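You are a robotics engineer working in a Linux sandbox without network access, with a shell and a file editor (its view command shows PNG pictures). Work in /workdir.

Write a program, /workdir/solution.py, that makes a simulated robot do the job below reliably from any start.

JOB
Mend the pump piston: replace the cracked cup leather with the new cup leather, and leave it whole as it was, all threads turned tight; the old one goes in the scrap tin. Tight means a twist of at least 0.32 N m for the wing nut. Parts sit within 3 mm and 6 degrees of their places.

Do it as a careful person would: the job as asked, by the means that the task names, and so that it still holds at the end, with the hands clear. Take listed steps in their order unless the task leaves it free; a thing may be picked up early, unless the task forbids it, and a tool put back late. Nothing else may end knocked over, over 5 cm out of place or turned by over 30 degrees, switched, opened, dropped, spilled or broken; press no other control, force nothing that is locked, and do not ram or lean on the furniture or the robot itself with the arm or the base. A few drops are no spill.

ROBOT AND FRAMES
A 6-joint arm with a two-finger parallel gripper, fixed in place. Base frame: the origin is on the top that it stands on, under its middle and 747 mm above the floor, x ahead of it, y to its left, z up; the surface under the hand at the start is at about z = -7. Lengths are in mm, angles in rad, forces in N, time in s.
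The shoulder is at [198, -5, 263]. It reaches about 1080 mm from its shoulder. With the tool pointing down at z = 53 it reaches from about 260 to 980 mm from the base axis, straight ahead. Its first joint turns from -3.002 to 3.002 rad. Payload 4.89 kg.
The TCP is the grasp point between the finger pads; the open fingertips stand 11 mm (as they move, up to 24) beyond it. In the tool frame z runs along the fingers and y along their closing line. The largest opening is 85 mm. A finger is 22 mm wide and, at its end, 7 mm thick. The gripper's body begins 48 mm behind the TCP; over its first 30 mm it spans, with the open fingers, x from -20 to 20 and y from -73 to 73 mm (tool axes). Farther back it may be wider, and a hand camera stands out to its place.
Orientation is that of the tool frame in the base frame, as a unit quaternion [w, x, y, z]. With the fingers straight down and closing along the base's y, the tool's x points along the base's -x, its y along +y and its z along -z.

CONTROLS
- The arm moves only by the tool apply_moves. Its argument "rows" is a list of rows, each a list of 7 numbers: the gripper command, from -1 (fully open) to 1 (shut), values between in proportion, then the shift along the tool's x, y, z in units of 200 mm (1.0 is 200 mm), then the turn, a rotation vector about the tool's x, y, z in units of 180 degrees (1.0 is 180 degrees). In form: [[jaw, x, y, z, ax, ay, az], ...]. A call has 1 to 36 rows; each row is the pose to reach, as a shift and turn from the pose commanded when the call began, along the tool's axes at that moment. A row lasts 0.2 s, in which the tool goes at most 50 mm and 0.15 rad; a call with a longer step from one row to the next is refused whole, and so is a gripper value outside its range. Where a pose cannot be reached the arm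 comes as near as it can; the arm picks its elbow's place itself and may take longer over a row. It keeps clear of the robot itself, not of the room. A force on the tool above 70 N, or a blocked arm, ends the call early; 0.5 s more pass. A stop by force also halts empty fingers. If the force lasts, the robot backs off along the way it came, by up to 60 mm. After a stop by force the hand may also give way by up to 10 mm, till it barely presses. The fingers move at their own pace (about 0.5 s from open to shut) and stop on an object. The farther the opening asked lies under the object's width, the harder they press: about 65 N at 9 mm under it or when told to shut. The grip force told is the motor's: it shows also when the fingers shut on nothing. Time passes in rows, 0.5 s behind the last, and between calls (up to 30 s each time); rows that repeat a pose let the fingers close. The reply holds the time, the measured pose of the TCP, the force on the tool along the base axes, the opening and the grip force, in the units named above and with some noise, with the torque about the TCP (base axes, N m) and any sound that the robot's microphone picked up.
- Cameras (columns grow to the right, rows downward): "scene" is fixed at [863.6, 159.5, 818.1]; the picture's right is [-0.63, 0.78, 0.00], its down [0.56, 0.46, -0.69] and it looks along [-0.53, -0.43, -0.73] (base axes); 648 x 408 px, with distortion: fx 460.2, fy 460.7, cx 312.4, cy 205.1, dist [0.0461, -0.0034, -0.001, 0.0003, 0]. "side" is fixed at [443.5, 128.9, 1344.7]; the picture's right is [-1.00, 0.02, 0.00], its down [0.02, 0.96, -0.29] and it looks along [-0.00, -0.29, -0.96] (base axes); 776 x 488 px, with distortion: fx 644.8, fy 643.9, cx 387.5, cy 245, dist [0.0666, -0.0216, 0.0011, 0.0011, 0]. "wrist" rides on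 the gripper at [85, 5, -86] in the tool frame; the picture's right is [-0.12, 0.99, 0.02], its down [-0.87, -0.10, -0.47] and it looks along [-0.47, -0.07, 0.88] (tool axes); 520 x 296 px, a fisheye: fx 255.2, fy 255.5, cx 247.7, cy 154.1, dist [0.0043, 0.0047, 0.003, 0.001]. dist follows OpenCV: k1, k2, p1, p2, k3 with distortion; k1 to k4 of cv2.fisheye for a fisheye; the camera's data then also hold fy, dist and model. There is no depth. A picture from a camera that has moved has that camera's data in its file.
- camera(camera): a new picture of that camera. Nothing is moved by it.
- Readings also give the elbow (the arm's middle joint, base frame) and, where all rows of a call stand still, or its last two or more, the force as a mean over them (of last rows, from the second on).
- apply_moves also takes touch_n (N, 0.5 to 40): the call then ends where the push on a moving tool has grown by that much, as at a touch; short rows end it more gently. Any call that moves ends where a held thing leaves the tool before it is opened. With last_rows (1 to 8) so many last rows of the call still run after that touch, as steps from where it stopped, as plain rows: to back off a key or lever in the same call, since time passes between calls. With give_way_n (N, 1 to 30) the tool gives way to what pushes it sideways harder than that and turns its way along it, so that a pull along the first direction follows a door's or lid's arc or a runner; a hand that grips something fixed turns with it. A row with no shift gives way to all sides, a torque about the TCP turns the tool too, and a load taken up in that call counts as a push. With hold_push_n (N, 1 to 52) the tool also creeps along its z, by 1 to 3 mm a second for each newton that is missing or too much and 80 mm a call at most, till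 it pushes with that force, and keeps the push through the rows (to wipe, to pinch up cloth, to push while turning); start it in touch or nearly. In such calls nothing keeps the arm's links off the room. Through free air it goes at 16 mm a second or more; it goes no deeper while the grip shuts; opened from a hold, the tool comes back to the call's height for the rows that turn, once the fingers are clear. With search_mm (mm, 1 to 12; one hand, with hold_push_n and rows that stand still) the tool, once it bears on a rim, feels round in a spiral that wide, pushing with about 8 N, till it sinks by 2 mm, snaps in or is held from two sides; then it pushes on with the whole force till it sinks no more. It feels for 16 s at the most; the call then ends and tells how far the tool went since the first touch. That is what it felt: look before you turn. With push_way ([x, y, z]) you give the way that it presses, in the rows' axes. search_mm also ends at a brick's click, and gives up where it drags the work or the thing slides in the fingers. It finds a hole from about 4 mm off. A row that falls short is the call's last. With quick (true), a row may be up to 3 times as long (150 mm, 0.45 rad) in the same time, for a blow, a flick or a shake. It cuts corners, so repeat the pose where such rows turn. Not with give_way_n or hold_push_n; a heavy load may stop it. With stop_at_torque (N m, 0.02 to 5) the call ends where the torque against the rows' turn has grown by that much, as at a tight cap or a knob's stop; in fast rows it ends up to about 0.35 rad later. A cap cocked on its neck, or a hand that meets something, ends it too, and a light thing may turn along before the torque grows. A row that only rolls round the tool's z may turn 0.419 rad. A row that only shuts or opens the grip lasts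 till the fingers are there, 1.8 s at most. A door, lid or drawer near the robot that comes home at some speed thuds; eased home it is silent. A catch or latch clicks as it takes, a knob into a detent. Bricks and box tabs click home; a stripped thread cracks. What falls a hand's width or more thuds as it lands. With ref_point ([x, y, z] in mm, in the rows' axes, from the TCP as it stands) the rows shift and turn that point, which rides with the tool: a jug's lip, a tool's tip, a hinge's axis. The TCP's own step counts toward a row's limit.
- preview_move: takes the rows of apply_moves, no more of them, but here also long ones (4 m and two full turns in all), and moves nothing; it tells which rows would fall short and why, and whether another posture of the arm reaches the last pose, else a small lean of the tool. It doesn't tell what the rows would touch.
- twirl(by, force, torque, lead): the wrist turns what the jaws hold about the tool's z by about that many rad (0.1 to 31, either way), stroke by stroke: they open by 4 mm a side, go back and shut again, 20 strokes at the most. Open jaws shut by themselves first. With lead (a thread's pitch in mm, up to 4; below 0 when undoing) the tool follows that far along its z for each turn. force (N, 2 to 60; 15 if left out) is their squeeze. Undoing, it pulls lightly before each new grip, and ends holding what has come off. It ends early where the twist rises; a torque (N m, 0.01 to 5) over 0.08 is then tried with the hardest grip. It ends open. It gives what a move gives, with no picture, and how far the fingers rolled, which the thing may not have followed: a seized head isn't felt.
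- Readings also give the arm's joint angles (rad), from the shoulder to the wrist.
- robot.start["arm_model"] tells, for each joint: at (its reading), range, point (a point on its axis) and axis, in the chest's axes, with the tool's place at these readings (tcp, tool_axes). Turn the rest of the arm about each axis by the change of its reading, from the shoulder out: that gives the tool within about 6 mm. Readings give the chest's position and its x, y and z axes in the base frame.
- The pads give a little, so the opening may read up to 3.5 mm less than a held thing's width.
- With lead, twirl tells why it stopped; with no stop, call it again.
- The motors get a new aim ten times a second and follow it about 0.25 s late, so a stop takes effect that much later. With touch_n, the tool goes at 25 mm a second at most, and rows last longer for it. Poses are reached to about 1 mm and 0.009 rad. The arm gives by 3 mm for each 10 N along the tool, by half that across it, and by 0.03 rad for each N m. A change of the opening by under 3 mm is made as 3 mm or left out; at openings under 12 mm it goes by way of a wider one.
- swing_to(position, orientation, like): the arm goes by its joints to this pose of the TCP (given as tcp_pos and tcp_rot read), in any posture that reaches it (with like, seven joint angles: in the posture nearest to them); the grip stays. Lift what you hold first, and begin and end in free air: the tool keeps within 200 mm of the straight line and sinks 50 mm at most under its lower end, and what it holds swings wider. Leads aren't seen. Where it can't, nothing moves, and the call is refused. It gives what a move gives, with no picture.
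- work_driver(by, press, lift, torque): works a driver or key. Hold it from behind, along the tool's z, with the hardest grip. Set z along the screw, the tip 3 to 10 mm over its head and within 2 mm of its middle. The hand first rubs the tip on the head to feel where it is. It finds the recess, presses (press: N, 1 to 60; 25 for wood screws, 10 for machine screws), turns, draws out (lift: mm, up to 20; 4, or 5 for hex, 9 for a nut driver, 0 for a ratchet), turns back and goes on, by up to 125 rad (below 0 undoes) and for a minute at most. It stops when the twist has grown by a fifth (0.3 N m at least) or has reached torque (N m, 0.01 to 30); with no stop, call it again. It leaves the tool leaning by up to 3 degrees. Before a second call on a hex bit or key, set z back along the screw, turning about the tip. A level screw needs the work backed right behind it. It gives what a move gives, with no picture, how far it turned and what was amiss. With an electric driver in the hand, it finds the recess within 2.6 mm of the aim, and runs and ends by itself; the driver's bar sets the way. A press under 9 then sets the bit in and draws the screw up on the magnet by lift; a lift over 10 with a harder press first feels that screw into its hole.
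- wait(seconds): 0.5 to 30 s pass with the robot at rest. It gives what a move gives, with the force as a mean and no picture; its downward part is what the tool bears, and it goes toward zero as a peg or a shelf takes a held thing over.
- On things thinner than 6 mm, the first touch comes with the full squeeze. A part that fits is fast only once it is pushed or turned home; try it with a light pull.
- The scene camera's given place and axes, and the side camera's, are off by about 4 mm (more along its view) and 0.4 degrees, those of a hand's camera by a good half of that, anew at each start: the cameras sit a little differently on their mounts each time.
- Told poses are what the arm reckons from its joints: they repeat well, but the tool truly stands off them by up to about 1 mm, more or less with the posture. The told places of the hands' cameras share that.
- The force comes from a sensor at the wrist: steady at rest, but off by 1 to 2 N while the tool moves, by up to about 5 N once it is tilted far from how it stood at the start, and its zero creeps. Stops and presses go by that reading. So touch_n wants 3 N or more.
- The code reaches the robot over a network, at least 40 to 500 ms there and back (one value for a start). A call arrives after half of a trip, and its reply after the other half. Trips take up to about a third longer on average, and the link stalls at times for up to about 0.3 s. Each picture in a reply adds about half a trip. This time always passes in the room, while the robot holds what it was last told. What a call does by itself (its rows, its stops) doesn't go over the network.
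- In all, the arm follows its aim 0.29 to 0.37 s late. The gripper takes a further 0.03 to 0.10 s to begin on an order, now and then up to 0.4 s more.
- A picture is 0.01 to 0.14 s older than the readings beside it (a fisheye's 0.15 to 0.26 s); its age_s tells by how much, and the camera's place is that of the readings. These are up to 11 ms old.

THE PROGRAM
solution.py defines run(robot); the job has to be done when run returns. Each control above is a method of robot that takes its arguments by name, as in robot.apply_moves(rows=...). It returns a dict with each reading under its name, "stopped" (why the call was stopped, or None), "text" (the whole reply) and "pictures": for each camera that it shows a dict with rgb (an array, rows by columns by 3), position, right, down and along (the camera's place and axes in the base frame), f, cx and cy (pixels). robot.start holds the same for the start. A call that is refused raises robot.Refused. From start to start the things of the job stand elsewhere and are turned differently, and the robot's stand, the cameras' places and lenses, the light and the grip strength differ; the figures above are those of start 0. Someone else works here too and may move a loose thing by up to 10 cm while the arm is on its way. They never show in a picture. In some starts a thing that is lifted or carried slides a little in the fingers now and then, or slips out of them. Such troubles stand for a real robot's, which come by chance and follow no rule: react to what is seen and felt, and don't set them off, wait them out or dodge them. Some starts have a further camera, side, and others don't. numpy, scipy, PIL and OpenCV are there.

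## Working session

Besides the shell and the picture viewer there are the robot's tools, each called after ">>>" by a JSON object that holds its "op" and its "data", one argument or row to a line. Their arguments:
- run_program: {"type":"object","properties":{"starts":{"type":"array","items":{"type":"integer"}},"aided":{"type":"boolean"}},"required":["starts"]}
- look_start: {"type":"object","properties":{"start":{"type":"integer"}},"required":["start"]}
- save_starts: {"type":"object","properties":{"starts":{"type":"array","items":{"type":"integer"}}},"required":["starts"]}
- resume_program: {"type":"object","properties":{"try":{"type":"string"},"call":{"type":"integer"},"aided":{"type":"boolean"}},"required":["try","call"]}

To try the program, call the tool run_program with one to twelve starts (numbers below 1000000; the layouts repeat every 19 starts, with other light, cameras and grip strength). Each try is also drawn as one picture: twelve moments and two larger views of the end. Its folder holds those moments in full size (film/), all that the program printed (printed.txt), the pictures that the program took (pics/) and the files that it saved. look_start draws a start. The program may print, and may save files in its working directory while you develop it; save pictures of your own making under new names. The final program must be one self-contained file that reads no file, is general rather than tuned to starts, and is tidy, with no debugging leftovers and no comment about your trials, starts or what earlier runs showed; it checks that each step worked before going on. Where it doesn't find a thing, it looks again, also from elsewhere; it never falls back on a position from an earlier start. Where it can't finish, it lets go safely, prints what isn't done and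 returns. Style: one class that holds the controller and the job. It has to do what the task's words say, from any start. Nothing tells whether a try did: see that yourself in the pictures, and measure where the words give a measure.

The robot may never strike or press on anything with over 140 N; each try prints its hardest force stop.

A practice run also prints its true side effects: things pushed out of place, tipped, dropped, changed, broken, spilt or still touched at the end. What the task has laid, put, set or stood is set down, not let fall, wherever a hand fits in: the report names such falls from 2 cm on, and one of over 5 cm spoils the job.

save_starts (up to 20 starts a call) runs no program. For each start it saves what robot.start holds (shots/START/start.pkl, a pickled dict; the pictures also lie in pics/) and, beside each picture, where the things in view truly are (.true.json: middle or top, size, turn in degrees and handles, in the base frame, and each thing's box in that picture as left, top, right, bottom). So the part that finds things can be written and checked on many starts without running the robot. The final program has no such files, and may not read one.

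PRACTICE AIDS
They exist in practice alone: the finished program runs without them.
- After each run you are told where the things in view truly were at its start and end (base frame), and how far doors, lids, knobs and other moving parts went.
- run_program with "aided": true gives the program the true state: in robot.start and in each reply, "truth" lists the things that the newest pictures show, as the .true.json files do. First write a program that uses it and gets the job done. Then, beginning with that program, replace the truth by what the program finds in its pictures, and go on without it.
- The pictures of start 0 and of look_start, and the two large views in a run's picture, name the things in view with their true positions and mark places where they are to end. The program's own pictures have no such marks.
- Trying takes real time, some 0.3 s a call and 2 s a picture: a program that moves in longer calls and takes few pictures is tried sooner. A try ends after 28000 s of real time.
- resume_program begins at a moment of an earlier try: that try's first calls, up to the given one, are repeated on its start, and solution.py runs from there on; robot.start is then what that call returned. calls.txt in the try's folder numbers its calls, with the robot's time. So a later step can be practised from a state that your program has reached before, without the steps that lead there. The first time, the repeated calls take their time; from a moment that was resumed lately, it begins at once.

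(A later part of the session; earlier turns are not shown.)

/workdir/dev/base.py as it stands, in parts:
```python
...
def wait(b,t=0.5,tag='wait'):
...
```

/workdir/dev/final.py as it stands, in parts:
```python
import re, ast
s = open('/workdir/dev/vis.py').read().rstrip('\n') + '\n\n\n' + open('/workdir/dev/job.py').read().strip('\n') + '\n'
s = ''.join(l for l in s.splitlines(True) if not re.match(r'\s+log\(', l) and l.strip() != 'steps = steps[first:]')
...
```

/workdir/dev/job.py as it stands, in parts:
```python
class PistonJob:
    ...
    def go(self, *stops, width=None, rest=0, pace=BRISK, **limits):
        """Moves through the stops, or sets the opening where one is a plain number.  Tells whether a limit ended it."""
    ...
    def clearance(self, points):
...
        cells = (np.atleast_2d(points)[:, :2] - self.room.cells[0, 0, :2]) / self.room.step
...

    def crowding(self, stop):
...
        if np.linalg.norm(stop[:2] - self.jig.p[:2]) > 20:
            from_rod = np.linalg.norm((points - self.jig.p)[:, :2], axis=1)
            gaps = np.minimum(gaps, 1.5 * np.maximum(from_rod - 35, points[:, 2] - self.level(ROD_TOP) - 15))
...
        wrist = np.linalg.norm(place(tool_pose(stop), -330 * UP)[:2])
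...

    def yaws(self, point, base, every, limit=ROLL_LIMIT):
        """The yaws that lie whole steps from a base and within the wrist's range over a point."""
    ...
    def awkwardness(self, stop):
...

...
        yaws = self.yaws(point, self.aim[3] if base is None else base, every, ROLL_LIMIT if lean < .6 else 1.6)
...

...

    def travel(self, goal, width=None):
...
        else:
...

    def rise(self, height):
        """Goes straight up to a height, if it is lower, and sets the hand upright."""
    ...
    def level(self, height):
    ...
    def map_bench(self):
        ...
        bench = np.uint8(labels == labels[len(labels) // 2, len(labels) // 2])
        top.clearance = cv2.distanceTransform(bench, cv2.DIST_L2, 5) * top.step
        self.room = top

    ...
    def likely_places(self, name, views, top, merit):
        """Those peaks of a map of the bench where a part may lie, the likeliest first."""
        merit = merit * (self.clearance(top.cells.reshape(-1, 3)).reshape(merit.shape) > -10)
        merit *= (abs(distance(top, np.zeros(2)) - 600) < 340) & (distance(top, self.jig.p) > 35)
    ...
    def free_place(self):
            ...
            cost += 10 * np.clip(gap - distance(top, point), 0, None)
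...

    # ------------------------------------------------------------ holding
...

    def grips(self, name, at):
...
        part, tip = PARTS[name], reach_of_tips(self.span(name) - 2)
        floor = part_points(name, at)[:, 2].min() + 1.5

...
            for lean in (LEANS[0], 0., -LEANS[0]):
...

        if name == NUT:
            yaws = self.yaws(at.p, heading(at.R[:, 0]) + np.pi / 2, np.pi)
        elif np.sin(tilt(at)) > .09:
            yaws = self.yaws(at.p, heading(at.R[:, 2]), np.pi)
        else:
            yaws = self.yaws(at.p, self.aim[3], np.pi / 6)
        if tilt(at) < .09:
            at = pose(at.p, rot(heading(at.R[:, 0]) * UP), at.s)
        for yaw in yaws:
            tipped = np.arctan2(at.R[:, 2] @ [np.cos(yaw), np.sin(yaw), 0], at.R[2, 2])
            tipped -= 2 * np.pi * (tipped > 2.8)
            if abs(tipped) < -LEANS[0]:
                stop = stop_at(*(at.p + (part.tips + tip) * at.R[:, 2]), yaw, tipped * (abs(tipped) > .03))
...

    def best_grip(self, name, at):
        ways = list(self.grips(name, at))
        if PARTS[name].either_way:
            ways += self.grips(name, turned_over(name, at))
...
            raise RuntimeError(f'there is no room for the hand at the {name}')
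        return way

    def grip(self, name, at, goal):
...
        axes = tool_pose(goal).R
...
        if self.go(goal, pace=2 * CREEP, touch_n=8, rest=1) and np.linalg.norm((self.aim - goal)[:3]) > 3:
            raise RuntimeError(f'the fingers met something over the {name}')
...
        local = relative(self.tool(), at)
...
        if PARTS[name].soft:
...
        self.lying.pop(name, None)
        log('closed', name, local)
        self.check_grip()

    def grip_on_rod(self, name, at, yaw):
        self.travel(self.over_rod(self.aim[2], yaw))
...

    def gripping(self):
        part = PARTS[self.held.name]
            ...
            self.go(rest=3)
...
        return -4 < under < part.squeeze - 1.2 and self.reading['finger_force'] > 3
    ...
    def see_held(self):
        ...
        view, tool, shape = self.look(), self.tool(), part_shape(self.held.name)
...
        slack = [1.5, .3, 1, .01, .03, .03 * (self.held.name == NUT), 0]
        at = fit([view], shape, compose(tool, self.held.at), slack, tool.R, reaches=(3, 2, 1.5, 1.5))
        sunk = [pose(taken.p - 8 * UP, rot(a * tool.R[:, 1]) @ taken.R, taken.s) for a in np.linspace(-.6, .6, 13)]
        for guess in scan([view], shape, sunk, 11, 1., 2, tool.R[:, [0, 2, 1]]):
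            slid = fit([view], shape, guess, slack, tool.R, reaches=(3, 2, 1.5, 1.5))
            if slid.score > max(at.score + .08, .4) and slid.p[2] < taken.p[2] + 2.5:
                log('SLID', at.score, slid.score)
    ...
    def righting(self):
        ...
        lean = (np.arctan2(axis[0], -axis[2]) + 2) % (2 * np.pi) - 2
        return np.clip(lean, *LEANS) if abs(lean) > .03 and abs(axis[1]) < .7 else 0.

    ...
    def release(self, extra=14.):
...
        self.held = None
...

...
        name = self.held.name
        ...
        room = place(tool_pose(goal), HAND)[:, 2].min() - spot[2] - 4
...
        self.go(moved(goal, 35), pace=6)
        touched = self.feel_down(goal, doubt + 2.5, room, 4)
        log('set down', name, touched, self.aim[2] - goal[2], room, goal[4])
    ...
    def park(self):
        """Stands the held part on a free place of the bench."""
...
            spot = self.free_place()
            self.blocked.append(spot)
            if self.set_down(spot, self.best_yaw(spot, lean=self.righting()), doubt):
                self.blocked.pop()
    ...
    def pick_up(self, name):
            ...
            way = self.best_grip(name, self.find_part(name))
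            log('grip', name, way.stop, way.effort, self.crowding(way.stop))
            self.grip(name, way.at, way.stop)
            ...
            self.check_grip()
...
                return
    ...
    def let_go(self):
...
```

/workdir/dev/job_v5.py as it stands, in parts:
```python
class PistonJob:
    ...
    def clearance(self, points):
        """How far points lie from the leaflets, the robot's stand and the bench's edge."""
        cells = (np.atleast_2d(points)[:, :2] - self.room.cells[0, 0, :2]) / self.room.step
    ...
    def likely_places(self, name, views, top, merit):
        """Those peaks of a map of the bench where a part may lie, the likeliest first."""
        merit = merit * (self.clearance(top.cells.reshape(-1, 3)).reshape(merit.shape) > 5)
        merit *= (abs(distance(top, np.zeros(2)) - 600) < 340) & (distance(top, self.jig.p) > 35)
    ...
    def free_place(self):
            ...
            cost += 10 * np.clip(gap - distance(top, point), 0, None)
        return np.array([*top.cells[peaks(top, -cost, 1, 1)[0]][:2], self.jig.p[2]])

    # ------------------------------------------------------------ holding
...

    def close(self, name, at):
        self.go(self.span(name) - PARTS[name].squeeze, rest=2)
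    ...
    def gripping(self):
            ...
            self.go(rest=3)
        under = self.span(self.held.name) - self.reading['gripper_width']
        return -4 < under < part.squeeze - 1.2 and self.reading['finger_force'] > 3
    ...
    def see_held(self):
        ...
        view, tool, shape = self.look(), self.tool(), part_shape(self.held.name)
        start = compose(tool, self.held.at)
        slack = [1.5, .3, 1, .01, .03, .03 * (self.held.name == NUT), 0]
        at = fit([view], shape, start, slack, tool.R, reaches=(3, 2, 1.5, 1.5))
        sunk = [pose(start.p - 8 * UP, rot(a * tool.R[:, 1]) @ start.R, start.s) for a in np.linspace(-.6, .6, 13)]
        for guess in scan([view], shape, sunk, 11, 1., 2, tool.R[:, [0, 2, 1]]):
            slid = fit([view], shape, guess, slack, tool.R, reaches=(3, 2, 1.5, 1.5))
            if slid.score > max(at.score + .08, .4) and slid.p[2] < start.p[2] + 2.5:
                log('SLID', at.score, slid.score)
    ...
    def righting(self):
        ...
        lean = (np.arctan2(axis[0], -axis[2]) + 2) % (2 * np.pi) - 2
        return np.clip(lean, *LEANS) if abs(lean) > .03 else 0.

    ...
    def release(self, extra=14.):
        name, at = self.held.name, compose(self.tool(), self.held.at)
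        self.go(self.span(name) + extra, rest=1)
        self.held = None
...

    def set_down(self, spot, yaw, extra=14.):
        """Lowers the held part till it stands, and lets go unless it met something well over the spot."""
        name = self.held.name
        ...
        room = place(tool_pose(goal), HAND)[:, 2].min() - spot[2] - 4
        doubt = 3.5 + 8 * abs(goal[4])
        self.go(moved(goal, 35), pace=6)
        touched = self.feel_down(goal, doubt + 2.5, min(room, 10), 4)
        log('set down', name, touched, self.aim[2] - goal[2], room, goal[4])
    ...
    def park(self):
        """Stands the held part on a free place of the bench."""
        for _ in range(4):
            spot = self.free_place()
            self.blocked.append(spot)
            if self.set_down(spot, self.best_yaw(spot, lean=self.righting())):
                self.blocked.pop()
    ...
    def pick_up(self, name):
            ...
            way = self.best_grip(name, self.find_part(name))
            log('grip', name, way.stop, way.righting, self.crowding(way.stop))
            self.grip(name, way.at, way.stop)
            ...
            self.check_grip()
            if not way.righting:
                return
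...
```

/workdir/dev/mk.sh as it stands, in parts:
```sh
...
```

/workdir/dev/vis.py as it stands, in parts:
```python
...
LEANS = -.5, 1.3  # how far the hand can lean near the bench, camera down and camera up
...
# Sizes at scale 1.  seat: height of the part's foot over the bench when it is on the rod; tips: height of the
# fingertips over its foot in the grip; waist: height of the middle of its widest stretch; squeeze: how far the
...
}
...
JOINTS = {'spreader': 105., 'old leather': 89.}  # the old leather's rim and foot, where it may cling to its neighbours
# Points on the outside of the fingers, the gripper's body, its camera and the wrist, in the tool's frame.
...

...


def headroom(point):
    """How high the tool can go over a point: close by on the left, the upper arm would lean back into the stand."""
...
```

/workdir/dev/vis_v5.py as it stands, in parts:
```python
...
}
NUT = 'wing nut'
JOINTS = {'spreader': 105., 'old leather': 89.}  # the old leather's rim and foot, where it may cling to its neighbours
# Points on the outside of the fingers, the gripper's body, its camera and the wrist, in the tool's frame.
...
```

```bash
cd /workdir && sed -n 236,520p dev/vis.py
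```

```text
        r = np.hypot(x, y) + 1e-9
        angle = np.arctan2(r, z)
        gain = angle * np.polyval([*view.dist[3::-1], 1], np.minimum(angle ** 2, 2.5)) / r
        return np.stack([x * gain, y * gain], -1) * view.f + view.c
    k1, k2, p1, p2, k3 = view.dist
    x, y = x / np.maximum(z, 1e-3), y / np.maximum(z, 1e-3)
    r2 = np.minimum(x * x + y * y, 1.2)
    gain = np.polyval([k3, k2, k1, 1], r2)
    return np.stack([x * gain + 2 * p1 * x * y + p2 * (r2 + 2 * x * x),
                     y * gain + 2 * p2 * x * y + p1 * (r2 + 2 * y * y)], -1) * view.f + view.c


def sample(image, pixels):
    return cv2.remap(image, np.clip(pixels, -9, 9999).astype(np.float32), None, cv2.INTER_LINEAR)


def slopes(view, blur):
    """Colour gradients along columns and rows, in units of the picture's own grain."""
    if blur not in view.slopes:
        colours = view.rgb @ np.float32([[.58, .58, .58], [1.1, -1.1, 0], [.6, .6, -1.2]]).T
        smooth = cv2.GaussianBlur(colours, (0, 0), blur)
        gx, gy = cv2.Scharr(smooth, -1, 1, 0), cv2.Scharr(smooth, -1, 0, 1)
        grain = np.sqrt(np.percentile((gx ** 2 + gy ** 2).sum(-1), 40))
        view.slopes[blur] = gx / grain, gy / grain
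    return view.slopes[blur]


def edge_pixels(view, edges, at, shifts=0.):
    """Where edge points lie in the picture, and the normals of the edges there."""
    points = place(at, edges[:, :3]) + shifts
    pixels = project(view, points)
    along = project(view, points + .3 * edges[:, 3:6] @ at.R.T) - pixels
    return pixels, along[..., ::-1] * [-1, 1] / (np.linalg.norm(along, axis=-1, keepdims=True) + 1e-9)


def edge_power(view, pixels, normals, sides, blur):
    """The squared gradient across the edges, and how well (-1 to 1) the picture bears these edges out."""
    gx, gy = (sample(g, pixels) for g in slopes(view, blur))
    rise = gx * normals[..., :1] + gy * normals[..., 1:]
    across, total = (rise ** 2).sum(-1), (gx ** 2 + gy ** 2).sum(-1)
    return across, (2 * across - total) / (total + 8) * sample(view.clear, pixels) * (rise[..., 0] * sides >= 0)


def match(views, shape, at, shifts=np.zeros((1, 3)), blur=.7, most=400):
    """How well the shape agrees with the pictures at each shift from a pose."""
    total, weight = 0., 0.
    for view in views:
        edges = outline(view, shape, at)
        edges = edges[np.unique(np.linspace(0, len(edges) - 1, most).astype(int))]
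        pixels, normals = edge_pixels(view, edges, at, shifts[:, None])
        total += edge_power(view, pixels, normals, edges[:, 6], blur)[1].mean(1)
        weight += sample(view.clear, pixels).mean(1)
    return total / np.maximum(weight, .6)


def evidence(views, shape, at):
    """Grows with each edge of the shape that the pictures show, and falls with each that they lack."""
    return sum((match([view], shape, at)[0] - .2) * len(outline(view, shape, at)) for view in views)


def firmness(views, shape, at):
    """The agreement of those edges whose direction fares worst; straight seams and rims alone earn nothing."""
    worst = []
    for view in views:
        edges = outline(view, shape, at)
        pixels, normals = edge_pixels(view, edges, at, np.zeros((1, 1, 3)))
        agree = edge_power(view, pixels, normals, edges[:, 6], .7)[1][0]
        shares = np.cos(heading(normals[0].T) - np.arange(6)[:, None] * np.pi / 6) ** 4
        worst.append((shares @ agree / np.maximum(shares @ sample(view.clear, pixels)[0], 3.)).min())
    return np.mean(worst)


def grid(radius, step):
    a = np.arange(-(radius // step), radius // step + 1) * step
    shifts = np.stack(np.meshgrid(a, a, [0.]), -1).reshape(-1, 3)
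    return shifts[np.linalg.norm(shifts, axis=1) <= radius]


def nearest_edges(view, shape, at, reach):
    """The shape's edge points, each with the picture's edge next to it, its normal and a weight."""
    edges = outline(view, shape, at)
    pixels, normals = edge_pixels(view, edges, at)
    steps = np.arange(-reach - 1, reach + 1.1, .5)
    lines = pixels[:, None] + steps[:, None] * normals[:, None]
    power, agree = edge_power(view, lines, normals[:, None], edges[:, 6:], .7)
    power = cv2.blur(np.sqrt(power), (3, 1))
    before, here, after = power[:, :-2], power[:, 1:-1], power[:, 2:]
    merit = ((here > before) & (here >= after)) * agree[:, 1:-1].clip(0) * np.exp(-(steps[1:-1] / reach) ** 2)
    best = np.arange(len(edges)), merit.argmax(1)
    bend = np.maximum(2 * here - before - after, 1e-6)
    offset = steps[1:-1][best[1]] + .25 * ((after - before) / bend)[best].clip(-1, 1)
    return edges[:, :3], pixels + offset[:, None] * normals, normals, merit[best]


def fit(views, shape, start, slack, frame=np.eye(3), mount_slack=(0,) * 6, reaches=(4, 3, 2, 1.5, 1.5)):
    """Draws a shape onto the edges in the pictures.

    slack tells how far the pose may be off: shifts and turns about the frame's axes, then the scale.  mount_slack
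    tells the same of the camera on the hand.  The result is a pose with its score and the change of the mount.
    """
    slack = np.r_[slack, mount_slack]
    free = np.diag(slack)[slack > 0]

    def state(x):
        d = x @ free
        return (pose(start.p + frame @ d[:3], rot(frame @ d[3:6]) @ start.R, start.s + d[6]),
                [remount(view, d[7:]) for view in views])

    def misses(x):
        at, seen = state(x)
        return np.concatenate([((project(view, place(at, points)) - goals) * normals).sum(1)
                               for view, (points, goals, normals, _) in zip(seen, edges)])

    x = np.zeros(len(free))
    for reach in reaches:
        found, seen = state(x)
        edges = [nearest_edges(view, shape, found, reach) for view in seen]
        merit, miss = np.concatenate([edge[3] for edge in edges]), misses(x)
        slope = np.stack([misses(x + .01 * unit) - miss for unit in np.eye(len(x))], 1) / .01
        step = np.zeros(len(x))
        for _ in range(5):
            weighted = slope.T * merit / (1 + (2 * (miss + slope @ step) / reach) ** 2) ** 2
            step = -np.linalg.solve(weighted @ slope + np.eye(len(x)), weighted @ miss + x)
        x += step
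    found, seen = state(x)
    found.score, found.mount = match(seen, shape, found)[0], (x @ free)[7:]
    return found


def mask_hull(view, corners, margin=3):
    hull = cv2.convexHull(np.clip(project(view, corners), -2000, 2000).astype(np.int32))
    cv2.fillConvexPoly(view.clear, hull, 0)
    cv2.polylines(view.clear, [hull], True, 0, 2 * margin)


def hand_view(picture, tool, width, mount):
    """A picture of the hand's camera, with the fingers masked out."""
    view = make_view(picture)
    view.tool = tool
    view = remount(view, mount)
    tip, half = reach_of_tips(width), width / 2
    fingers = [(11, [(half, tip), (half + 8, tip), (half + 13, tip - 40), (half, tip - 40)]),
               (16, [(half + 2, tip - 38), (half + 22, tip - 38), (half + 36, tip - 60), (75, -60), (8, -60)])]
    for depth, section in fingers:
        for side in (-1, 1):
            mask_hull(view, place(tool, [(x, side * y, z) for x in (-depth, depth) for y, z in section]), 2)
    mask_hull(view, place(tool, [(x, y, -46) for x in (-22, 22) for y in (-40, 40)]))
    if view.fisheye:
        rows, columns = np.indices(view.clear.shape)
        view.clear[np.hypot(columns - view.c[0], rows - view.c[1]) > .5 * view.clear.shape[1]] = 0
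    return view


# ---------------------------------------------------------------- the bench from above

def top_view(views, centre, radius, step):
    """The pictures laid flat on the level plane through a point, as logarithms of colour ratios and of brightness."""
    a = np.arange(-radius, radius + 1., step)
    cells = np.stack(np.meshgrid(a, a, [0.]), -1)[:, :, 0] + centre
    rgb, count = 0., 0.
    for view in views:
        pixels = project(view, cells)
        seen = sample(view.clear, pixels) > .99
        rgb, count = rgb + sample(cv2.blur(view.rgb, (3, 3)), pixels) * seen[..., None], count + seen
    r, g, b = np.moveaxis(np.log(rgb / np.maximum(count, 1)[..., None] + 6), -1, 0)
    return Bag(cells=cells, step=step, seen=count > 0, red=r - g, yellow=g - b, light=(r + g + b) / 3,
               warmth=r - g + .4 * (g - b))


def distance(top, point):
    return np.linalg.norm(top.cells[..., :2] - point[:2], axis=-1)


def disk(size):
    return cv2.getStructuringElement(cv2.MORPH_ELLIPSE, (size, size))


def peaks(top, values, count, apart):
    """The indices of the highest values that lie so far apart."""
    values, found = values.copy(), []
    for _ in range(count):
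        found.append(np.unravel_index(values.argmax(), values.shape))
        values[distance(top, top.cells[found[-1]]) < apart] = -np.inf
    return found


PATCH_YAWS = np.arange(0, np.pi, np.pi / 18)


def patch_scores(top, inside, outside, length, width):
    """For each yaw and cell, how much it looks like the middle of a rectangle of one colour on another."""
    a = np.arange(-(120 // top.step), 120 // top.step + 1) * top.step
    x, y = np.meshgrid(a, a)

    def mean(values, band):
        kernel = np.float32(band / band.sum())
        return (cv2.filter2D(np.float32(values * top.seen), -1, kernel, borderType=cv2.BORDER_CONSTANT)
                / np.maximum(cv2.filter2D(np.float32(top.seen), -1, kernel, borderType=cv2.BORDER_CONSTANT), .5))

    scores = []
    for yaw in PATCH_YAWS:
        out = np.maximum(abs(x * np.cos(yaw) + y * np.sin(yaw)) - length / 2,
                         abs(y * np.cos(yaw) - x * np.sin(yaw)) - width / 2)
        scores.append(mean(inside, (out > -30) & (out < -2)) * mean(outside, (out > 2) & (out < 24)) ** 2)
    return np.array(scores)


def best_patches(top, scores, count):
    return [Bag(p=top.cells[i], R=rot(PATCH_YAWS[scores[:, i[0], i[1]].argmax()] * UP), score=scores.max(0)[i])
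            for i in peaks(top, scores.max(0), count, 120)]


def green_plates(groups, centre, radius, step, count):
    """The likeliest places of the jig's green plate on the wooden bench, from groups of pictures."""
    scores = 0.
    for views in groups:
        top = top_view(views, centre, radius, step)
        white = top.seen & (top.light >= np.percentile(top.light[top.seen], 85))
        red, yellow = top.red - .7 * np.median(top.red[white]), top.yellow - .5 * np.median(top.yellow[white])
        green = np.clip((-.05 - red) / .2, 0, 1) * np.clip((yellow + .12) / .1, 0, 1)
        wood = np.clip((red + .06) / .1, 0, 1) * np.clip((red + yellow) / .1, 0, 1)
        scores += patch_scores(top, green, wood, 146, 98) ** 2
    return best_patches(top, scores * (abs(distance(top, np.zeros(2)) - 575) < 325), count)


def warmth_at(views, point):
    top = top_view(views, point, 20, 2.)
    return np.median(top.warmth[abs(distance(top, point) - 13) < 5])


def rest_poses(name, bench, scale, tumbled):
    """The ways in which a part can lie with its middle over a point of the bench."""
    part = PARTS[name]
    if name == NUT:
        ways = [(0, 0, 12, np.pi)] + [(np.pi / 2, .31, 16, 2 * np.pi), (np.pi / 2, -.31, 16, 2 * np.pi),
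                                      (2.1, 0, 16, 2 * np.pi), (np.pi, 0, 12, np.pi)] * tumbled
    elif part.soft:
        ways = [(0, 0, 1, 0), (.26, 0, 8, 2 * np.pi)] + [(1.48, 0, 16, 2 * np.pi), (np.pi, 0, 1, 0)] * tumbled
    else:
        ways = [(0, 0, 1, 0)] + [(np.pi / 2, 0, 10, np.pi)] * tumbled
    poses = []
    for tipped, rolled, count, span in ways:
        for yaw in np.linspace(0, span, count, endpoint=False):
            at = pose(bench, rot(yaw * UP) @ rot([tipped, 0, 0]) @ rot(rolled * UP), scale)
            at.p += bench - [*middle(name, at)[:2], part_points(name, at)[:, 2].min()]
            poses.append(at)
    return poses


def scan(views, shape, poses, radius, step, count, plane=np.eye(3)):
    """The best few of these poses, each shifted in a plane to where it agrees most with the pictures."""
    shifts, found = grid(radius, step) @ plane.T, []
    nearest = min(np.linalg.norm(view.pos - poses[0].p) for view in views)
    blur = float(np.clip(round(.6 * step * views[0].f[0] / nearest * 2) / 2, .7, 2))
    for at in poses:
        scores = match(views, shape, at, shifts, blur, 100)
        found.append(Bag(**vars(pose(at.p + shifts[scores.argmax()], at.R, at.s)), score=scores.max()))
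    return sorted(found, key=lambda at: -at.score)[:count]


def small_things(views, centre, radius):
    """Places on a level plane where edges run all ways, as they do round a small part and not in the wood's grain."""
    total, weight = 0., 0.
    for view in views:
        top = top_view([view], centre, radius, 2.5)
        inner = cv2.erode(np.float32(top.seen), np.ones((5, 5)))
        colours = cv2.GaussianBlur(np.float32(np.dstack([top.light, 3 * top.red, 2 * top.yellow])), (0, 0), .8)
        gx, gy = cv2.Sobel(colours, -1, 1, 0), cv2.Sobel(colours, -1, 0, 1)
        xx, xy, yy = (gx * gx).sum(-1), (gx * gy).sum(-1), (gy * gy).sum(-1)
        xx, xy, yy = (cv2.GaussianBlur(v * inner / (xx + yy + .25), (0, 0), 6) for v in (xx, xy, yy))
        total, weight = total + xx + yy - np.hypot(xx - yy, 2 * xy), weight + cv2.GaussianBlur(inner, (0, 0), 6)
    return top, total / np.maximum(weight, .6)


def changes(before, after, centre, radius):
    """How much each place on a level plane differs between two sets of pictures that were taken from the same poses."""
    gaps = []
    for old, new in zip(before, after):
        was, top = (top_view([view], centre, radius, 2.5) for view in (old, new))
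        gap = np.dstack([top.light - was.light, 3 * (top.red - was.red), 2 * (top.yellow - was.yellow)])
        gap = np.minimum(np.linalg.norm(gap - np.median(gap[top.seen], axis=0), axis=-1) - .08, .4).clip(0)
        gaps.append(np.where(top.seen & was.seen, cv2.GaussianBlur(gap * top.seen * was.seen, (0, 0), 4), np.inf))
    return top, np.nan_to_num(np.min(gaps, axis=0), posinf=0.)
```

```bash
cd /workdir && cp dev/job.py dev/job_v5.py && cp dev/vis.py dev/vis_v5.py && python3 - <<'EOF'
p='dev/job.py'; s=open(p).read()
def sub(a,b,n=1):
    global s
    assert s.count(a)==n,(a,s.count(a))
    s=s.replace(a,b)
def func(name,text):
    global s
    i=s.index('    def %s(self'%name); j=s.index('\n\n    ',s.index('\n',i))
    while not s[j+2:].startswith(('    def ','    # ---')): j=s.index('\n\n    ',j+2)
    s=s[:i]+text.strip('\n')+s[j:]
sub('''"""How far points lie from the leaflets, the robot's stand and the bench's edge."""''','''"""How far points lie before the leaflets, the robot's stand and the bench's edge; beyond them it is below 0."""''')
func('crowding','''
    def crowding(self, stop):
        """Grows as the hand and wrist at a stop come near the leaflets, the jig or the ends of the arm's reach."""
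        hand = place(tool_pose(stop), HAND)
        points = np.vstack([hand, wrist_underside(stop)])
        heights = points[:, 2] - self.jig.p[2]
        gaps = np.where(heights < 300, self.clearance(points) + LEAFLET_SLOPE * heights, np.inf)
        if np.linalg.norm(stop[:2] - self.jig.p[:2]) > 20:
            from_rod = np.linalg.norm((points - self.jig.p)[:, :2], axis=1)
            gaps = np.minimum(gaps, 1.5 * np.maximum(from_rod - 35, points[:, 2] - self.level(ROD_TOP) - 15))
        gaps = np.r_[gaps, 2 * (np.linalg.norm(hand[:, :2], axis=1) - 215)]
        wrist = np.linalg.norm(place(tool_pose(stop), -330 * UP)[:2])
        return (np.clip(45 - gaps, 0, 90) ** 2).sum() + 3 * max(0., 345 - wrist, wrist - 890) ** 2
''')
func('travel','''
    def travel(self, goal, width=None):
        """Goes up, across and down to a stop, just over whatever stands near the way; a part is carried slowly."""
        length = np.linalg.norm((goal - self.aim)[:2])
        way = np.linspace(self.aim, goal, 2 + int(length / 28))
        if length > 25 or np.linalg.norm((goal - self.aim)[3:]) > .4:
            from_rod, room = np.linalg.norm(way[:, :2] - self.jig.p[:2], axis=1), self.clearance(way)
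            lower = np.clip(1.25 * np.minimum(from_rod - 75, room), 0, 125)
            z = np.maximum(way[:, 2], np.where(room > 0, self.level(ROD_TOP) + 55 - lower, 330.))
            way[:, 2], way[:, 4:] = np.minimum(np.maximum.accumulate(z), np.maximum.accumulate(z[::-1])[::-1]), 0.
        else:
            way[:, 2] = way[:, 2].max()
        first, last = moved(self.aim, way[0, 2] - self.aim[2]), moved(goal, way[-1, 2] - goal[2])
        self.go(first, *way, last, goal, width=width, rest=1, pace=GENTLE if self.held else BRISK)
''')
sub('''.reshape(merit.shape) > 5)''','''.reshape(merit.shape) > -10)''')
sub('''        return np.array([*top.cells[peaks(top, -cost, 1, 1)[0]][:2], self.jig.p[2]])
''','''        spots = [(cost[index], np.array([*top.cells[index][:2], self.jig.p[2]])) for index in peaks(top, -cost, 8, 40)]
        return min(spots, key=lambda item: 10 * item[0] + self.crowding(self.best_stop(item[1])))[1]
''')
func('best_yaw','''
    def best_stop(self, point, base=None, every=np.pi / 6, lean=0.):
        """The stop just over a point of the bench whose yaw keeps the hand and its camera clearest."""
        yaws = self.yaws(point, self.aim[3] if base is None else base, every, ROLL_LIMIT if lean < .6 else 1.6)
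        return min((stop_at(*point[:2], self.jig.p[2] + 30, yaw, lean) for yaw in yaws), key=self.awkwardness)

    def best_yaw(self, point, *steps, lean=0.):
        return self.best_stop(point, *steps, lean=lean)[3]
''')
func('grips','''
    def grips(self, name, at):
        """The ways to take a part as it lies, each with its stop and the effort of standing the part up after it."""
        part, tip = PARTS[name], reach_of_tips(self.span(name) - 2)
        floor = part_points(name, at)[:, 2].min() + 1.5

        def round_about(point, yaw):
            for lean in (LEANS[0], 0., -LEANS[0]):
                x, y, z = point - (tip - 10) * tool_pose(stop_at(0, 0, 0, yaw, lean)).R[:, 2]
                yield stop_at(x, y, max(z, floor + tip * np.cos(lean) + 11 * abs(np.sin(lean))), yaw, lean)

        if name == NUT:
            yaws = self.yaws(at.p, heading(at.R[:, 0]) + np.pi / 2, np.pi)
        elif np.sin(tilt(at)) > .09:
            yaws = self.yaws(at.p, heading(at.R[:, 2]), np.pi)
        else:
            yaws = self.yaws(at.p, self.aim[3], np.pi / 6)
        if tilt(at) < .09:
            at = pose(at.p, rot(heading(at.R[:, 0]) * UP), at.s)
        for yaw in yaws:
            tipped = np.arctan2(at.R[:, 2] @ [np.cos(yaw), np.sin(yaw), 0], at.R[2, 2])
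            tipped -= 2 * np.pi * (tipped > 2.8)
            if abs(tipped) < -LEANS[0]:
                stop = stop_at(*(at.p + (part.tips + tip) * at.R[:, 2]), yaw, tipped * (abs(tipped) > .03))
                yield Bag(at=at, stop=stop, effort=0.)
            for stop in round_about(place(at, part.waist * UP), yaw):
                turn = stop[4] - tipped
                if abs(turn) > .2:
                    yield Bag(at=at, stop=stop, effort=2.5 + .5 * abs(turn) + 6 * abs(turn - np.clip(turn, *LEANS)))
        if name in TUBES and abs(at.R[2, 2]) < .3:
            for yaw in self.yaws(at.p, heading(at.R[:, 2]) + np.pi / 2, np.pi):
                yield from (Bag(at=at, stop=stop, effort=4.3) for stop in round_about(middle(name, at) + 6 * UP, yaw))
''')
func('best_grip','''
    def best_grip(self, name, at):
        ways = list(self.grips(name, at))
        if PARTS[name].either_way:
            ways += self.grips(name, turned_over(name, at))
        way = min(ways, key=lambda way: self.awkwardness(way.stop) + 1000 * way.effort)
        if self.crowding(way.stop) > 25000:
            raise RuntimeError(f'there is no room for the hand at the {name}')
        return way
''')
func('grip','''
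    def grip(self, name, at, goal):
        """Comes down round a part along the fingers' line and closes on it, across its axis or on its end faces."""
        axes = tool_pose(goal).R
        span = PARTS[name].height * self.jig.s if abs(axes[:, 1] @ at.R[:, 2]) > .7 else self.span(name)
        rear = ((goal[:3] - part_points(name, at)) @ axes[:, 2]).max() + reach_of_tips(span)
        self.travel(goal - (rear + 4) * stop_at(*axes[:, 2]), width=span + 18)
        if self.go(goal, pace=2 * CREEP, touch_n=8, rest=1) and np.linalg.norm((self.aim - goal)[:3]) > 3:
            raise RuntimeError(f'the fingers met something over the {name}')
        self.go(span - PARTS[name].squeeze, rest=2)
        local = relative(self.tool(), at)
        local.p[1] -= middle(name, local)[1]
        if PARTS[name].soft:
            local.p[1], local.R = 0., rot([0, np.arctan2(local.R[0, 2], local.R[2, 2]), 0])
            local.s = self.jig.s * np.array([1, self.reading['gripper_width'] / span, 1])
        self.held = Bag(name=name, at=local, taken=local, span=span)
        self.lying.pop(name, None)
        log('closed', name, local)
        self.check_grip()
''')
i=s.index('    def close(self'); s=s[:i]+s[s.index('    def gripping(self'):]
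sub('''under = self.span(self.held.name) - self''','''under = self.held.span - self''')
sub('''        start = compose(tool, self.held.at)
''','''        taken = compose(tool, self.held.taken)
''')
sub('''        at = fit([view], shape, start, slack, tool.R''','''        at = fit([view], shape, compose(tool, self.held.at), slack, tool.R''')
sub('''[pose(start.p - 8 * UP, rot(a * tool.R[:, 1]) @ start.R, start.s) for''','''[pose(taken.p - 8 * UP, rot(a * tool.R[:, 1]) @ taken.R, taken.s) for''')
sub('''slid.p[2] < start.p[2] + 2.5''','''slid.p[2] < taken.p[2] + 2.5''')
sub('''if abs(lean) > .03 else 0.''','''if abs(lean) > .03 and abs(axis[1]) < .7 else 0.''')
sub('''        name, at = self.held.name, compose(self.tool(), self.held.at)
        self.go(self.span(name) + extra, rest=1)''','''        at = compose(self.tool(), self.held.at)
        self.go(self.held.span + extra, rest=1)''')
sub('''def set_down(self, spot, yaw, extra=14.):
        """Lowers the held part till it stands, and lets go unless it met something well over the spot."""''',
'''def set_down(self, spot, yaw, doubt=3.5, extra=14.):
        """Lowers the held part till it stands, and lets go unless that is higher over the spot than is in doubt."""''')
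sub('''        doubt = 3.5 + 8 * abs(goal[4])
''','''        doubt += 8 * abs(goal[4])
''')
sub('''doubt + 2.5, min(room, 10), 4)''','''doubt + 2.5, room, 4)''')
sub('''        for _ in range(4):
            spot = self.free_place()''','''        for doubt in (3.5, 7., 12., 18.):
            spot = self.free_place()''')
sub('''lean=self.righting())):''','''lean=self.righting()), doubt):''')
sub('''way.stop, way.righting,''','''way.stop, way.effort,''')
sub('''if not way.righting:''','''if not way.effort:''')
open(p,'w').write(s)
p='dev/vis.py'; s=open(p).read()
sub('''NUT = 'wing nut'
''','''NUT, TUBES = 'wing nut', ('spreader', 'valve cage')
''')
sub('''# Sizes at scale 1.''','''LEAFLET_SLOPE = .4  # how far the standing leaflets lean back for each mm of height
# Sizes at scale 1.''')
sub('''def headroom(point):''','''def wrist_underside(stop):
    """Points under the joint that lies crosswise between the wrist and the forearm."""
    tool = tool_pose(stop)
    wrist = place(tool, -242 * UP)
    left = rot(bearing(wrist) * UP)[:, 1]
    back = np.cross(left, tool.R[:, 2])
    return wrist + 100 * back / np.linalg.norm(back) - 45 * UP + np.outer(np.linspace(-170, 30, 5), left)


def headroom(point):''')
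open(p,'w').write(s)
EOF
python3 dev/final.py; sh dev/mk.sh; grep -n "close(" dev/job.py
```

```text
lines 1422 long []
[]
```

```bash
cd /workdir && ls runs/067_start1023/*.pkl | tr '\n' ' '; grep STEP runs/067_start1023/trace.txt runs/067_start124/trace.txt | cut -d/ -f2-; cat > dev/x14.py <<'EOF'
def _dev(job):
    _pick(job, ['067_start124/state_180'])
    job.let_go()
    print(job.attempt(job.refit, 'valve cage'))
EOF
sh dev/mk.sh dev/res.py dev/x14.py
```

```text
runs/067_start1023/log.pkl runs/067_start1023/state_0.pkl runs/067_start1023/state_100.pkl runs/067_start1023/state_118.pkl runs/067_start1023/state_140.pkl runs/067_start1023/state_164.pkl runs/067_start1023/state_18.pkl runs/067_start1023/state_188.pkl runs/067_start1023/state_213.pkl runs/067_start1023/state_238.pkl runs/067_start1023/state_246.pkl runs/067_start1023/state_265.pkl runs/067_start1023/state_33.pkl runs/067_start1023/state_356.pkl runs/067_start1023/state_413.pkl runs/067_start1023/state_84.pkl 067_start1023/trace.txt:#0 STEP 0 find the things
067_start1023/trace.txt:#18 STEP 1 loosen the wing nut
067_start1023/trace.txt:#33 STEP 2 take the wing nut off
067_start1023/trace.txt:#84 STEP 3 take the valve cage off
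067_start1023/trace.txt:#100 STEP 4 take the spreader off
067_start1023/trace.txt:#118 STEP 5 put the old leather in the scrap tin
067_start1023/trace.txt:#140 STEP 6 put the new leather on
067_start124/trace.txt:#0 STEP 0 find the things
067_start124/trace.txt:#18 STEP 1 loosen the wing nut
067_start124/trace.txt:#34 STEP 2 take the wing nut off
067_start124/trace.txt:#76 STEP 3 take the valve cage off
067_start124/trace.txt:#92 STEP 4 take the spreader off
067_start124/trace.txt:#110 STEP 5 put the old leather in the scrap tin
067_start124/trace.txt:#132 STEP 6 put the new leather on
067_start124/trace.txt:#152 STEP 7 put the spreader on
067_start124/trace.txt:#171 STEP 8 put the valve cage on
```

>>> {"op": "resume_program", "data": {
  "try": "067_start124",
  "call": 180,
  "aided": true
}}

```text
start 124: the program ran to its end; ended at 447 s after 2 calls; force stops 0; side effects: none; picture: runs/069_start124/film.png
truly, at the start (base frame, mm): piston jig middle [167.0, -489.0, 75.0], turned -27.0 degrees; piston plate middle [167.0, -489.0, 78.0], turned -27.0 degrees; cup leather middle [310.0, -220.0, 5.0], turned 157.0 degrees; brass spreader middle [167.0, -489.0, 100.0], turned -27.0 degrees; valve cage middle [167.0, -489.0, 127.0], turned -27.0 degrees; wing nut middle [167.0, -489.0, 155.0], turned -27.0 degrees; cracked cup leather middle [167.0, -489.0, 91.0], turned -27.0 degrees; scrap tin top [237.0, -748.0, 2.0], turned -74.0 degrees; scrap tin middle [237.0, -748.0, 13.0], turned -74.0 degrees
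truly, at the end (base frame, mm): piston jig middle [167.0, -488.0, 75.0], turned -27.0 degrees; piston plate middle [167.0, -489.0, 78.0], turned -27.0 degrees; cup leather middle [167.0, -489.0, 91.0], turned 165.0 degrees; brass spreader middle [167.0, -489.0, 100.0], turned -26.0 degrees; valve cage middle [470.0, -442.0, 16.0], turned -11.0 degrees; wing nut middle [107.0, -653.0, 10.0], turned 59.0 degrees; cracked cup leather middle [239.0, -748.0, 9.0], turned 144.0 degrees; scrap tin top [237.0, -748.0, 2.0], turned -74.0 degrees; spares board middle [198.0, -206.0, 2.0], turned 97.0 degrees; frog game leaflet middle [578.0, -171.0, 121.0], turned -86.0 degrees; pump piston leaflet middle [523.0, -635.0, 121.0], turned -106.0 degrees
Traceback (most recent call last):
  File "solution.py", line 1496, in run
    _dev(_S.job)
    ~~~~^^^^^^^^
  File "solution.py", line 1523, in _dev
    job.let_go()
    ~~~~~~~~~~^^
  File "solution.py", line 1389, in let_go
    if self.held and self.gripping():
                     ~~~~~~~~~~~~~^^
  File "solution.py", line 1028, in gripping
    under = self.held.span - self.reading['gripper_width']
            ^^^^^^^^^^^^^^
AttributeError: 'types.SimpleNamespace' object has no attribute 'span'
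```

```bash
cd /workdir && W=160 sh dev/tr.sh $(ls runs | tail -1) 0 400 | sed 's/valve cage/VC/g' | head -50
```

```text
(no output)
```

```bash
cd /workdir && python3 - <<'EOF'
p='dev/job.py'; s=open(p).read()
a='''        top.clearance = cv2.distanceTransform(bench, cv2.DIST_L2, 5) * top.step
'''
assert a in s
s=s.replace(a,'''        before, beyond = (cv2.distanceTransform(side, cv2.DIST_L2, 5) for side in (bench, 1 - bench))
        top.clearance = (before - beyond) * top.step
''')
open(p,'w').write(s)
EOF
cat > dev/x14.py <<'EOF'
def _dev(job):
    _pick(job, ['067_start124/state_180'])
    c = job.colours; job.map_bench(); job.colours = c; job.held.span = 37
    job.let_go()
    print(job.attempt(job.refit, 'valve cage'))
EOF
sh dev/mk.sh dev/res.py dev/x14.py
```

```text
(no output)
```

>>> {"op": "resume_program", "data": {
  "try": "067_start124",
  "call": 180,
  "aided": true
}}

```text
start 124: the program ran to its end; ended at 583 s after 53 calls; force stops 0; side effects: none; picture: runs/070_start124/film.png
truly, at the start (base frame, mm): piston jig middle [167.0, -489.0, 75.0], turned -27.0 degrees; piston plate middle [167.0, -489.0, 78.0], turned -27.0 degrees; cup leather middle [310.0, -220.0, 5.0], turned 157.0 degrees; brass spreader middle [167.0, -489.0, 100.0], turned -27.0 degrees; valve cage middle [167.0, -489.0, 127.0], turned -27.0 degrees; wing nut middle [167.0, -489.0, 155.0], turned -27.0 degrees; cracked cup leather middle [167.0, -489.0, 91.0], turned -27.0 degrees; scrap tin top [237.0, -748.0, 2.0], turned -74.0 degrees; scrap tin middle [237.0, -748.0, 13.0], turned -74.0 degrees
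truly, at the end (base frame, mm): piston jig middle [167.0, -488.0, 75.0], turned -27.0 degrees; piston plate middle [167.0, -489.0, 78.0], turned -27.0 degrees; cup leather middle [167.0, -489.0, 91.0], turned 165.0 degrees; brass spreader middle [167.0, -489.0, 100.0], turned -26.0 degrees; valve cage middle [167.0, -489.0, 127.0], turned -28.0 degrees; wing nut middle [107.0, -653.0, 10.0], turned 59.0 degrees; cracked cup leather middle [239.0, -748.0, 9.0], turned 144.0 degrees; scrap tin top [237.0, -748.0, 2.0], turned -74.0 degrees; scrap tin middle [237.0, -748.0, 13.0], turned -74.0 degrees; spares board middle [198.0, -206.0, 2.0], turned 97.0 degrees; pump piston leaflet middle [522.0, -635.0, 121.0], turned -106.0 degrees
None
```

```bash
cd /workdir && W=160 sh dev/tr.sh $(ls runs | tail -1) 0 400 | sed 's/valve cage/VC/g' | head -50
```

```text
#0 tin <[237.2 -750.8 19.8] y100.0 t0.0 sc0.75> | scrap tin [237 -748] z-3 y-74 t0
#8 see part VC <[192.9 -504.4 -2.38] y0.1 t0.0 sc0.17> 0.02 True [0.13 0.17] | VC [167 -489] z113 y-28 t0
#21 see part VC <[247.6 -720.9 21.1] y0.7 t87.8 sc0.25> 0.18 True [0.49 0.35] | VC [167 -489] z113 y-28 t0
#25 see part VC <[215.0 -729.8 25.8] y18.0 t89.9 sc0.25> 0.18 True [0.42 0.36] | VC [167 -489] z113 y-28 t0
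#29 see part VC <[268.9 -186.3 21.1] y94.3 t91.2 sc0.38> -0.00 False [0.11 0.12] | VC [167 -489] z113 y-28 t0
#34 see part VC <[194.9 -516.1 13.2] y92.6 t89.7 sc0.27> 0.01 True [0.11 0.11] | VC [167 -489] z113 y-28 t0
#38 see part VC <[255.2 -751.0 -2.13] y-0.0 t0.0 sc0.25> 0.15 True [0.46 0.36] | VC [167 -489] z113 y-28 t0
#42 see part VC <[185.0 -709.8 -1.55] y-0.0 t0.0 sc0.24> 0.15 True [0.18 0.28] | VC [167 -489] z113 y-28 t0
#46 see part VC <[521.7 -353.9 -2.24] y-0.0 t0.0 sc0.19> 0.06 True [0.12 0.17] | VC [167 -489] z113 y-28 t0
#46 TROUBLE the VC was not found VC | VC [167 -489] z113 y-28 t0
#53 see jig VC True <[166.9 -489.0 -2.23] y152.6 t0.0 sc0.63> 0.63 365.8 235.1 [-0.32 -0.23 0.00] | VC [167 -489] z113 y-28 t0 | piston jig [167
```

```bash
cd /workdir && ls runs | tail -3; W=170 sh dev/tr.sh 070_start124 0 9 all | sed 's/valve cage/VC/g'; head -3 runs/070_start124/calls.txt; wc -l runs/070_start124/calls.txt; head -3 runs/069_start124/trace.txt
```

```text
068_start1023
069_start124
070_start124
#0 tin <[237.2 -750.8 19.8] y100.0 t0.0 sc0.75> | scrap tin [237 -748] z-3 y-74 t0
   1 t450 let_go r2 p[167.6 -488.6 196.9] y-145.4 j0.91 F[-0.20 -0.40 0.20] T[0.06 -0.04 0.01] w85.1 g0  
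   2 t451 gripping r3 p[167.6 -488.6 196.9] y-145.4 j0.91 F[-0.15 -0.37 0.11] T[0.02 -0.03 0.01] w85.1 g0  
   3 t452 let_go r1 p[167.7 -488.6 196.9] y-145.4 j0.91 F[-0.17 -0.40 0.15] T[0.06 0.00 0.02] w85.1 g0  
   4 t454 rise r3 p[167.5 -488.6 215.5] y-145.4 j0.91 F[0.37 -0.07 -0.34] T[0.00 0.04 0.00] w85.1 g0  
   5 t456 travel r6 p[167.6 -488.4 198.7] y-145.4 j0.91 F[0.40 -0.50 0.30] T[0.07 0.05 0.01] w85.1 g0  
   7 t459 look_round r8 p[167.7 -488.4 198.6] y-10.6 j-1.44 F[1.00 -0.30 -0.10] T[0.02 0.13 0.01] w85.1 g0  
#8 see part VC <[192.9 -504.4 -2.38] y0.1 t0.0 sc0.17> 0.02 True [0.13 0.17] | VC [167 -489] z113 y-28 t0
   9 t466 travel r25 p[167.2 -486.4 350.8] y-186.4 j1.63 F[0.00 -0.30 -1.00] T[0.04 0.02 -0.02] w85.1 g0  
cpu 25
1 2.5 s apply_moves
2 8.6 s apply_moves
3 11.9 s apply_moves
233 runs/070_start124/calls.txt
   1 t446 let_go r2 p[237.3 -323.4 207.8] y-145.6 j1.10 F[0.20 0.30 -0.90] T[-0.04 0.04 0.00] w85.1 g0  
   2 t447 gripping r3 p[237.3 -323.3 207.8] y-145.6 j1.10 F[0.27 0.33 -0.76] T[-0.05 0.05 0.00] w85.1 g0  
Traceback (most recent call last):
```

View /workdir/runs/070_start124/film.png

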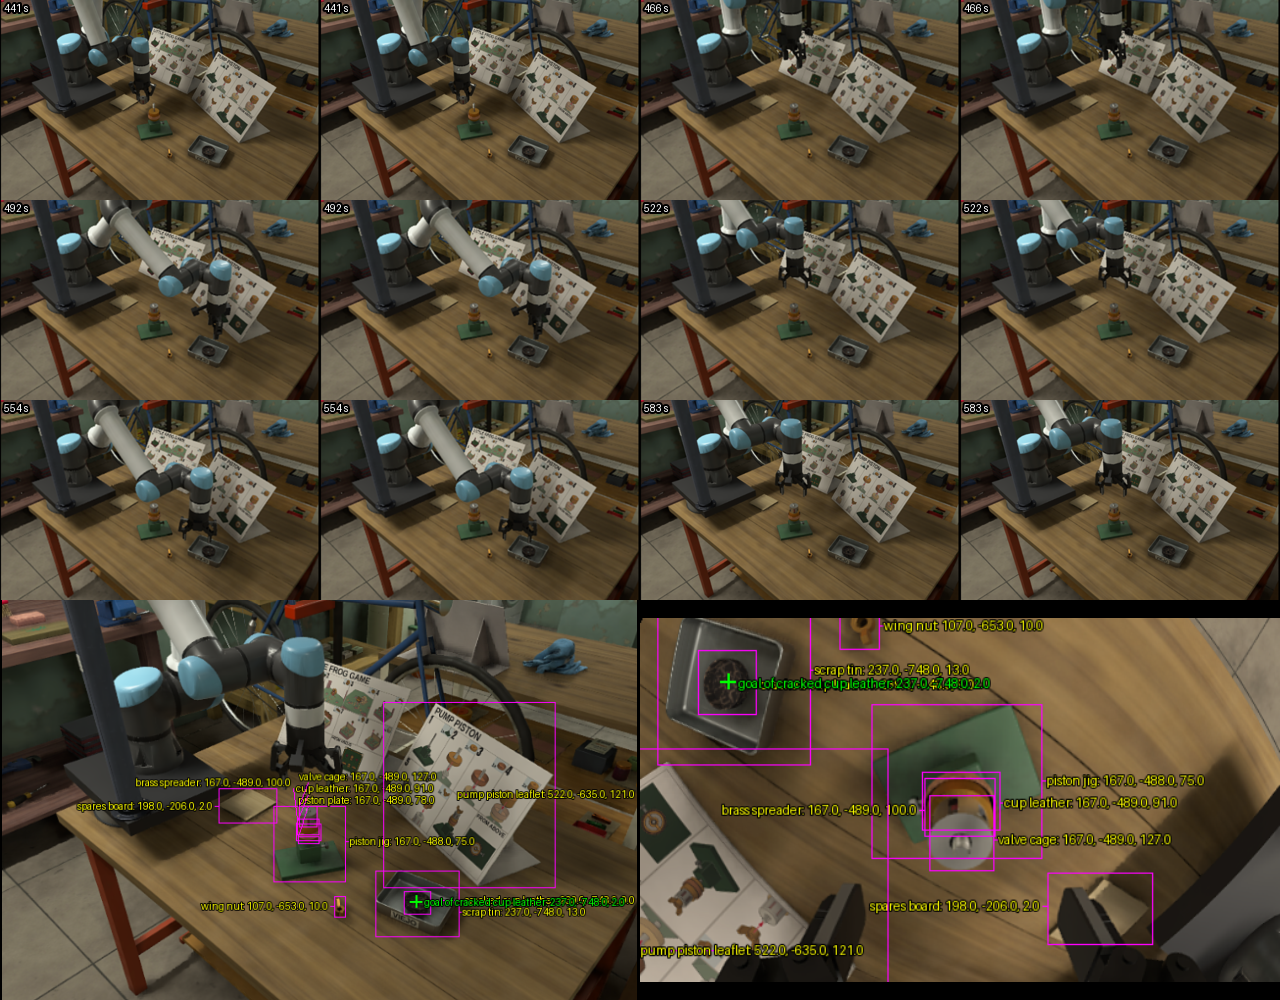

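```bash
cd /workdir && cat > dev/x15.py <<'EOF'
def _toss(job, name, rng):
    for _ in range(200):
        a, r = rng.uniform(0, 6.3), rng.uniform(90, 260)
        p = job.jig.p + r * np.array([np.cos(a), np.sin(a), 0])
        lean = rng.uniform(.6, 1.3)
        stop = job.best_stop(p, rng.uniform(0, 3), np.pi / 2, lean)
        stop[2] = job.jig.p[2] + rng.uniform(70, 130)
        if job.clearance(p)[0] > 50 and job.crowding(stop) < 300 and 380 < np.hypot(*p[:2]) < 680 and abs(bearing(p)) < 1.6 and job.room.cells is not None and headroom(p) > 220:
            break
    else:
        job.park(); return
    job.travel(stop)
    job.go(85., rest=4)
    job.let_go()
    job.robot.wait(seconds=3)
def _dev(job):
    rng = np.random.default_rng(int(abs(job.reading['tcp_pos'][0] * 1000 + job.reading['pictures']['scene']['position'][0])))
    steps = [(job.take_stock, None), (job.loosen, NUT)] + [(job.take_off, n) for n in (NUT, 'valve cage', 'spreader', 'old leather')]
    for s in steps:
        log('STEP', s[1])
        t = job.attempt(*s)
        if t: log('DROP failed', t); return
    for name, n in (('new leather', 2), ('spreader', 2), ('valve cage', 3), (NUT, 2)):
        t = job.attempt(job.pick_up, name)
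        for _ in range(n):
            if t: break
            try: _toss(job, name, rng)
            except RuntimeError as e: log('DROP toss error', str(e)); job.let_go()
            job.robot.camera(camera='scene')
            log('STEP', 'x'); n0 = _S.n; was = _t(name); q = np.array(_S.truth[_N.get(name, name)]['centre'])
            t = job.attempt(job.pick_up, name)
            log('DROP', was[:3], was[len(name):], 'c%d j%d t%d' % (job.clearance(q)[0], np.linalg.norm((q - job.jig.p)[:2]), np.linalg.norm((q - job.tin.p)[:2])), '%d+%d' % (n0, _S.n - n0), t or 'ok')
        job.attempt(lambda _: job.let_go(), None)
        if t: job.lost = True
    if not hasattr(job, 'lost'): job.run(6)
EOF
sh dev/mk.sh dev/res.py dev/x15.py
```

```text
(no output)
```

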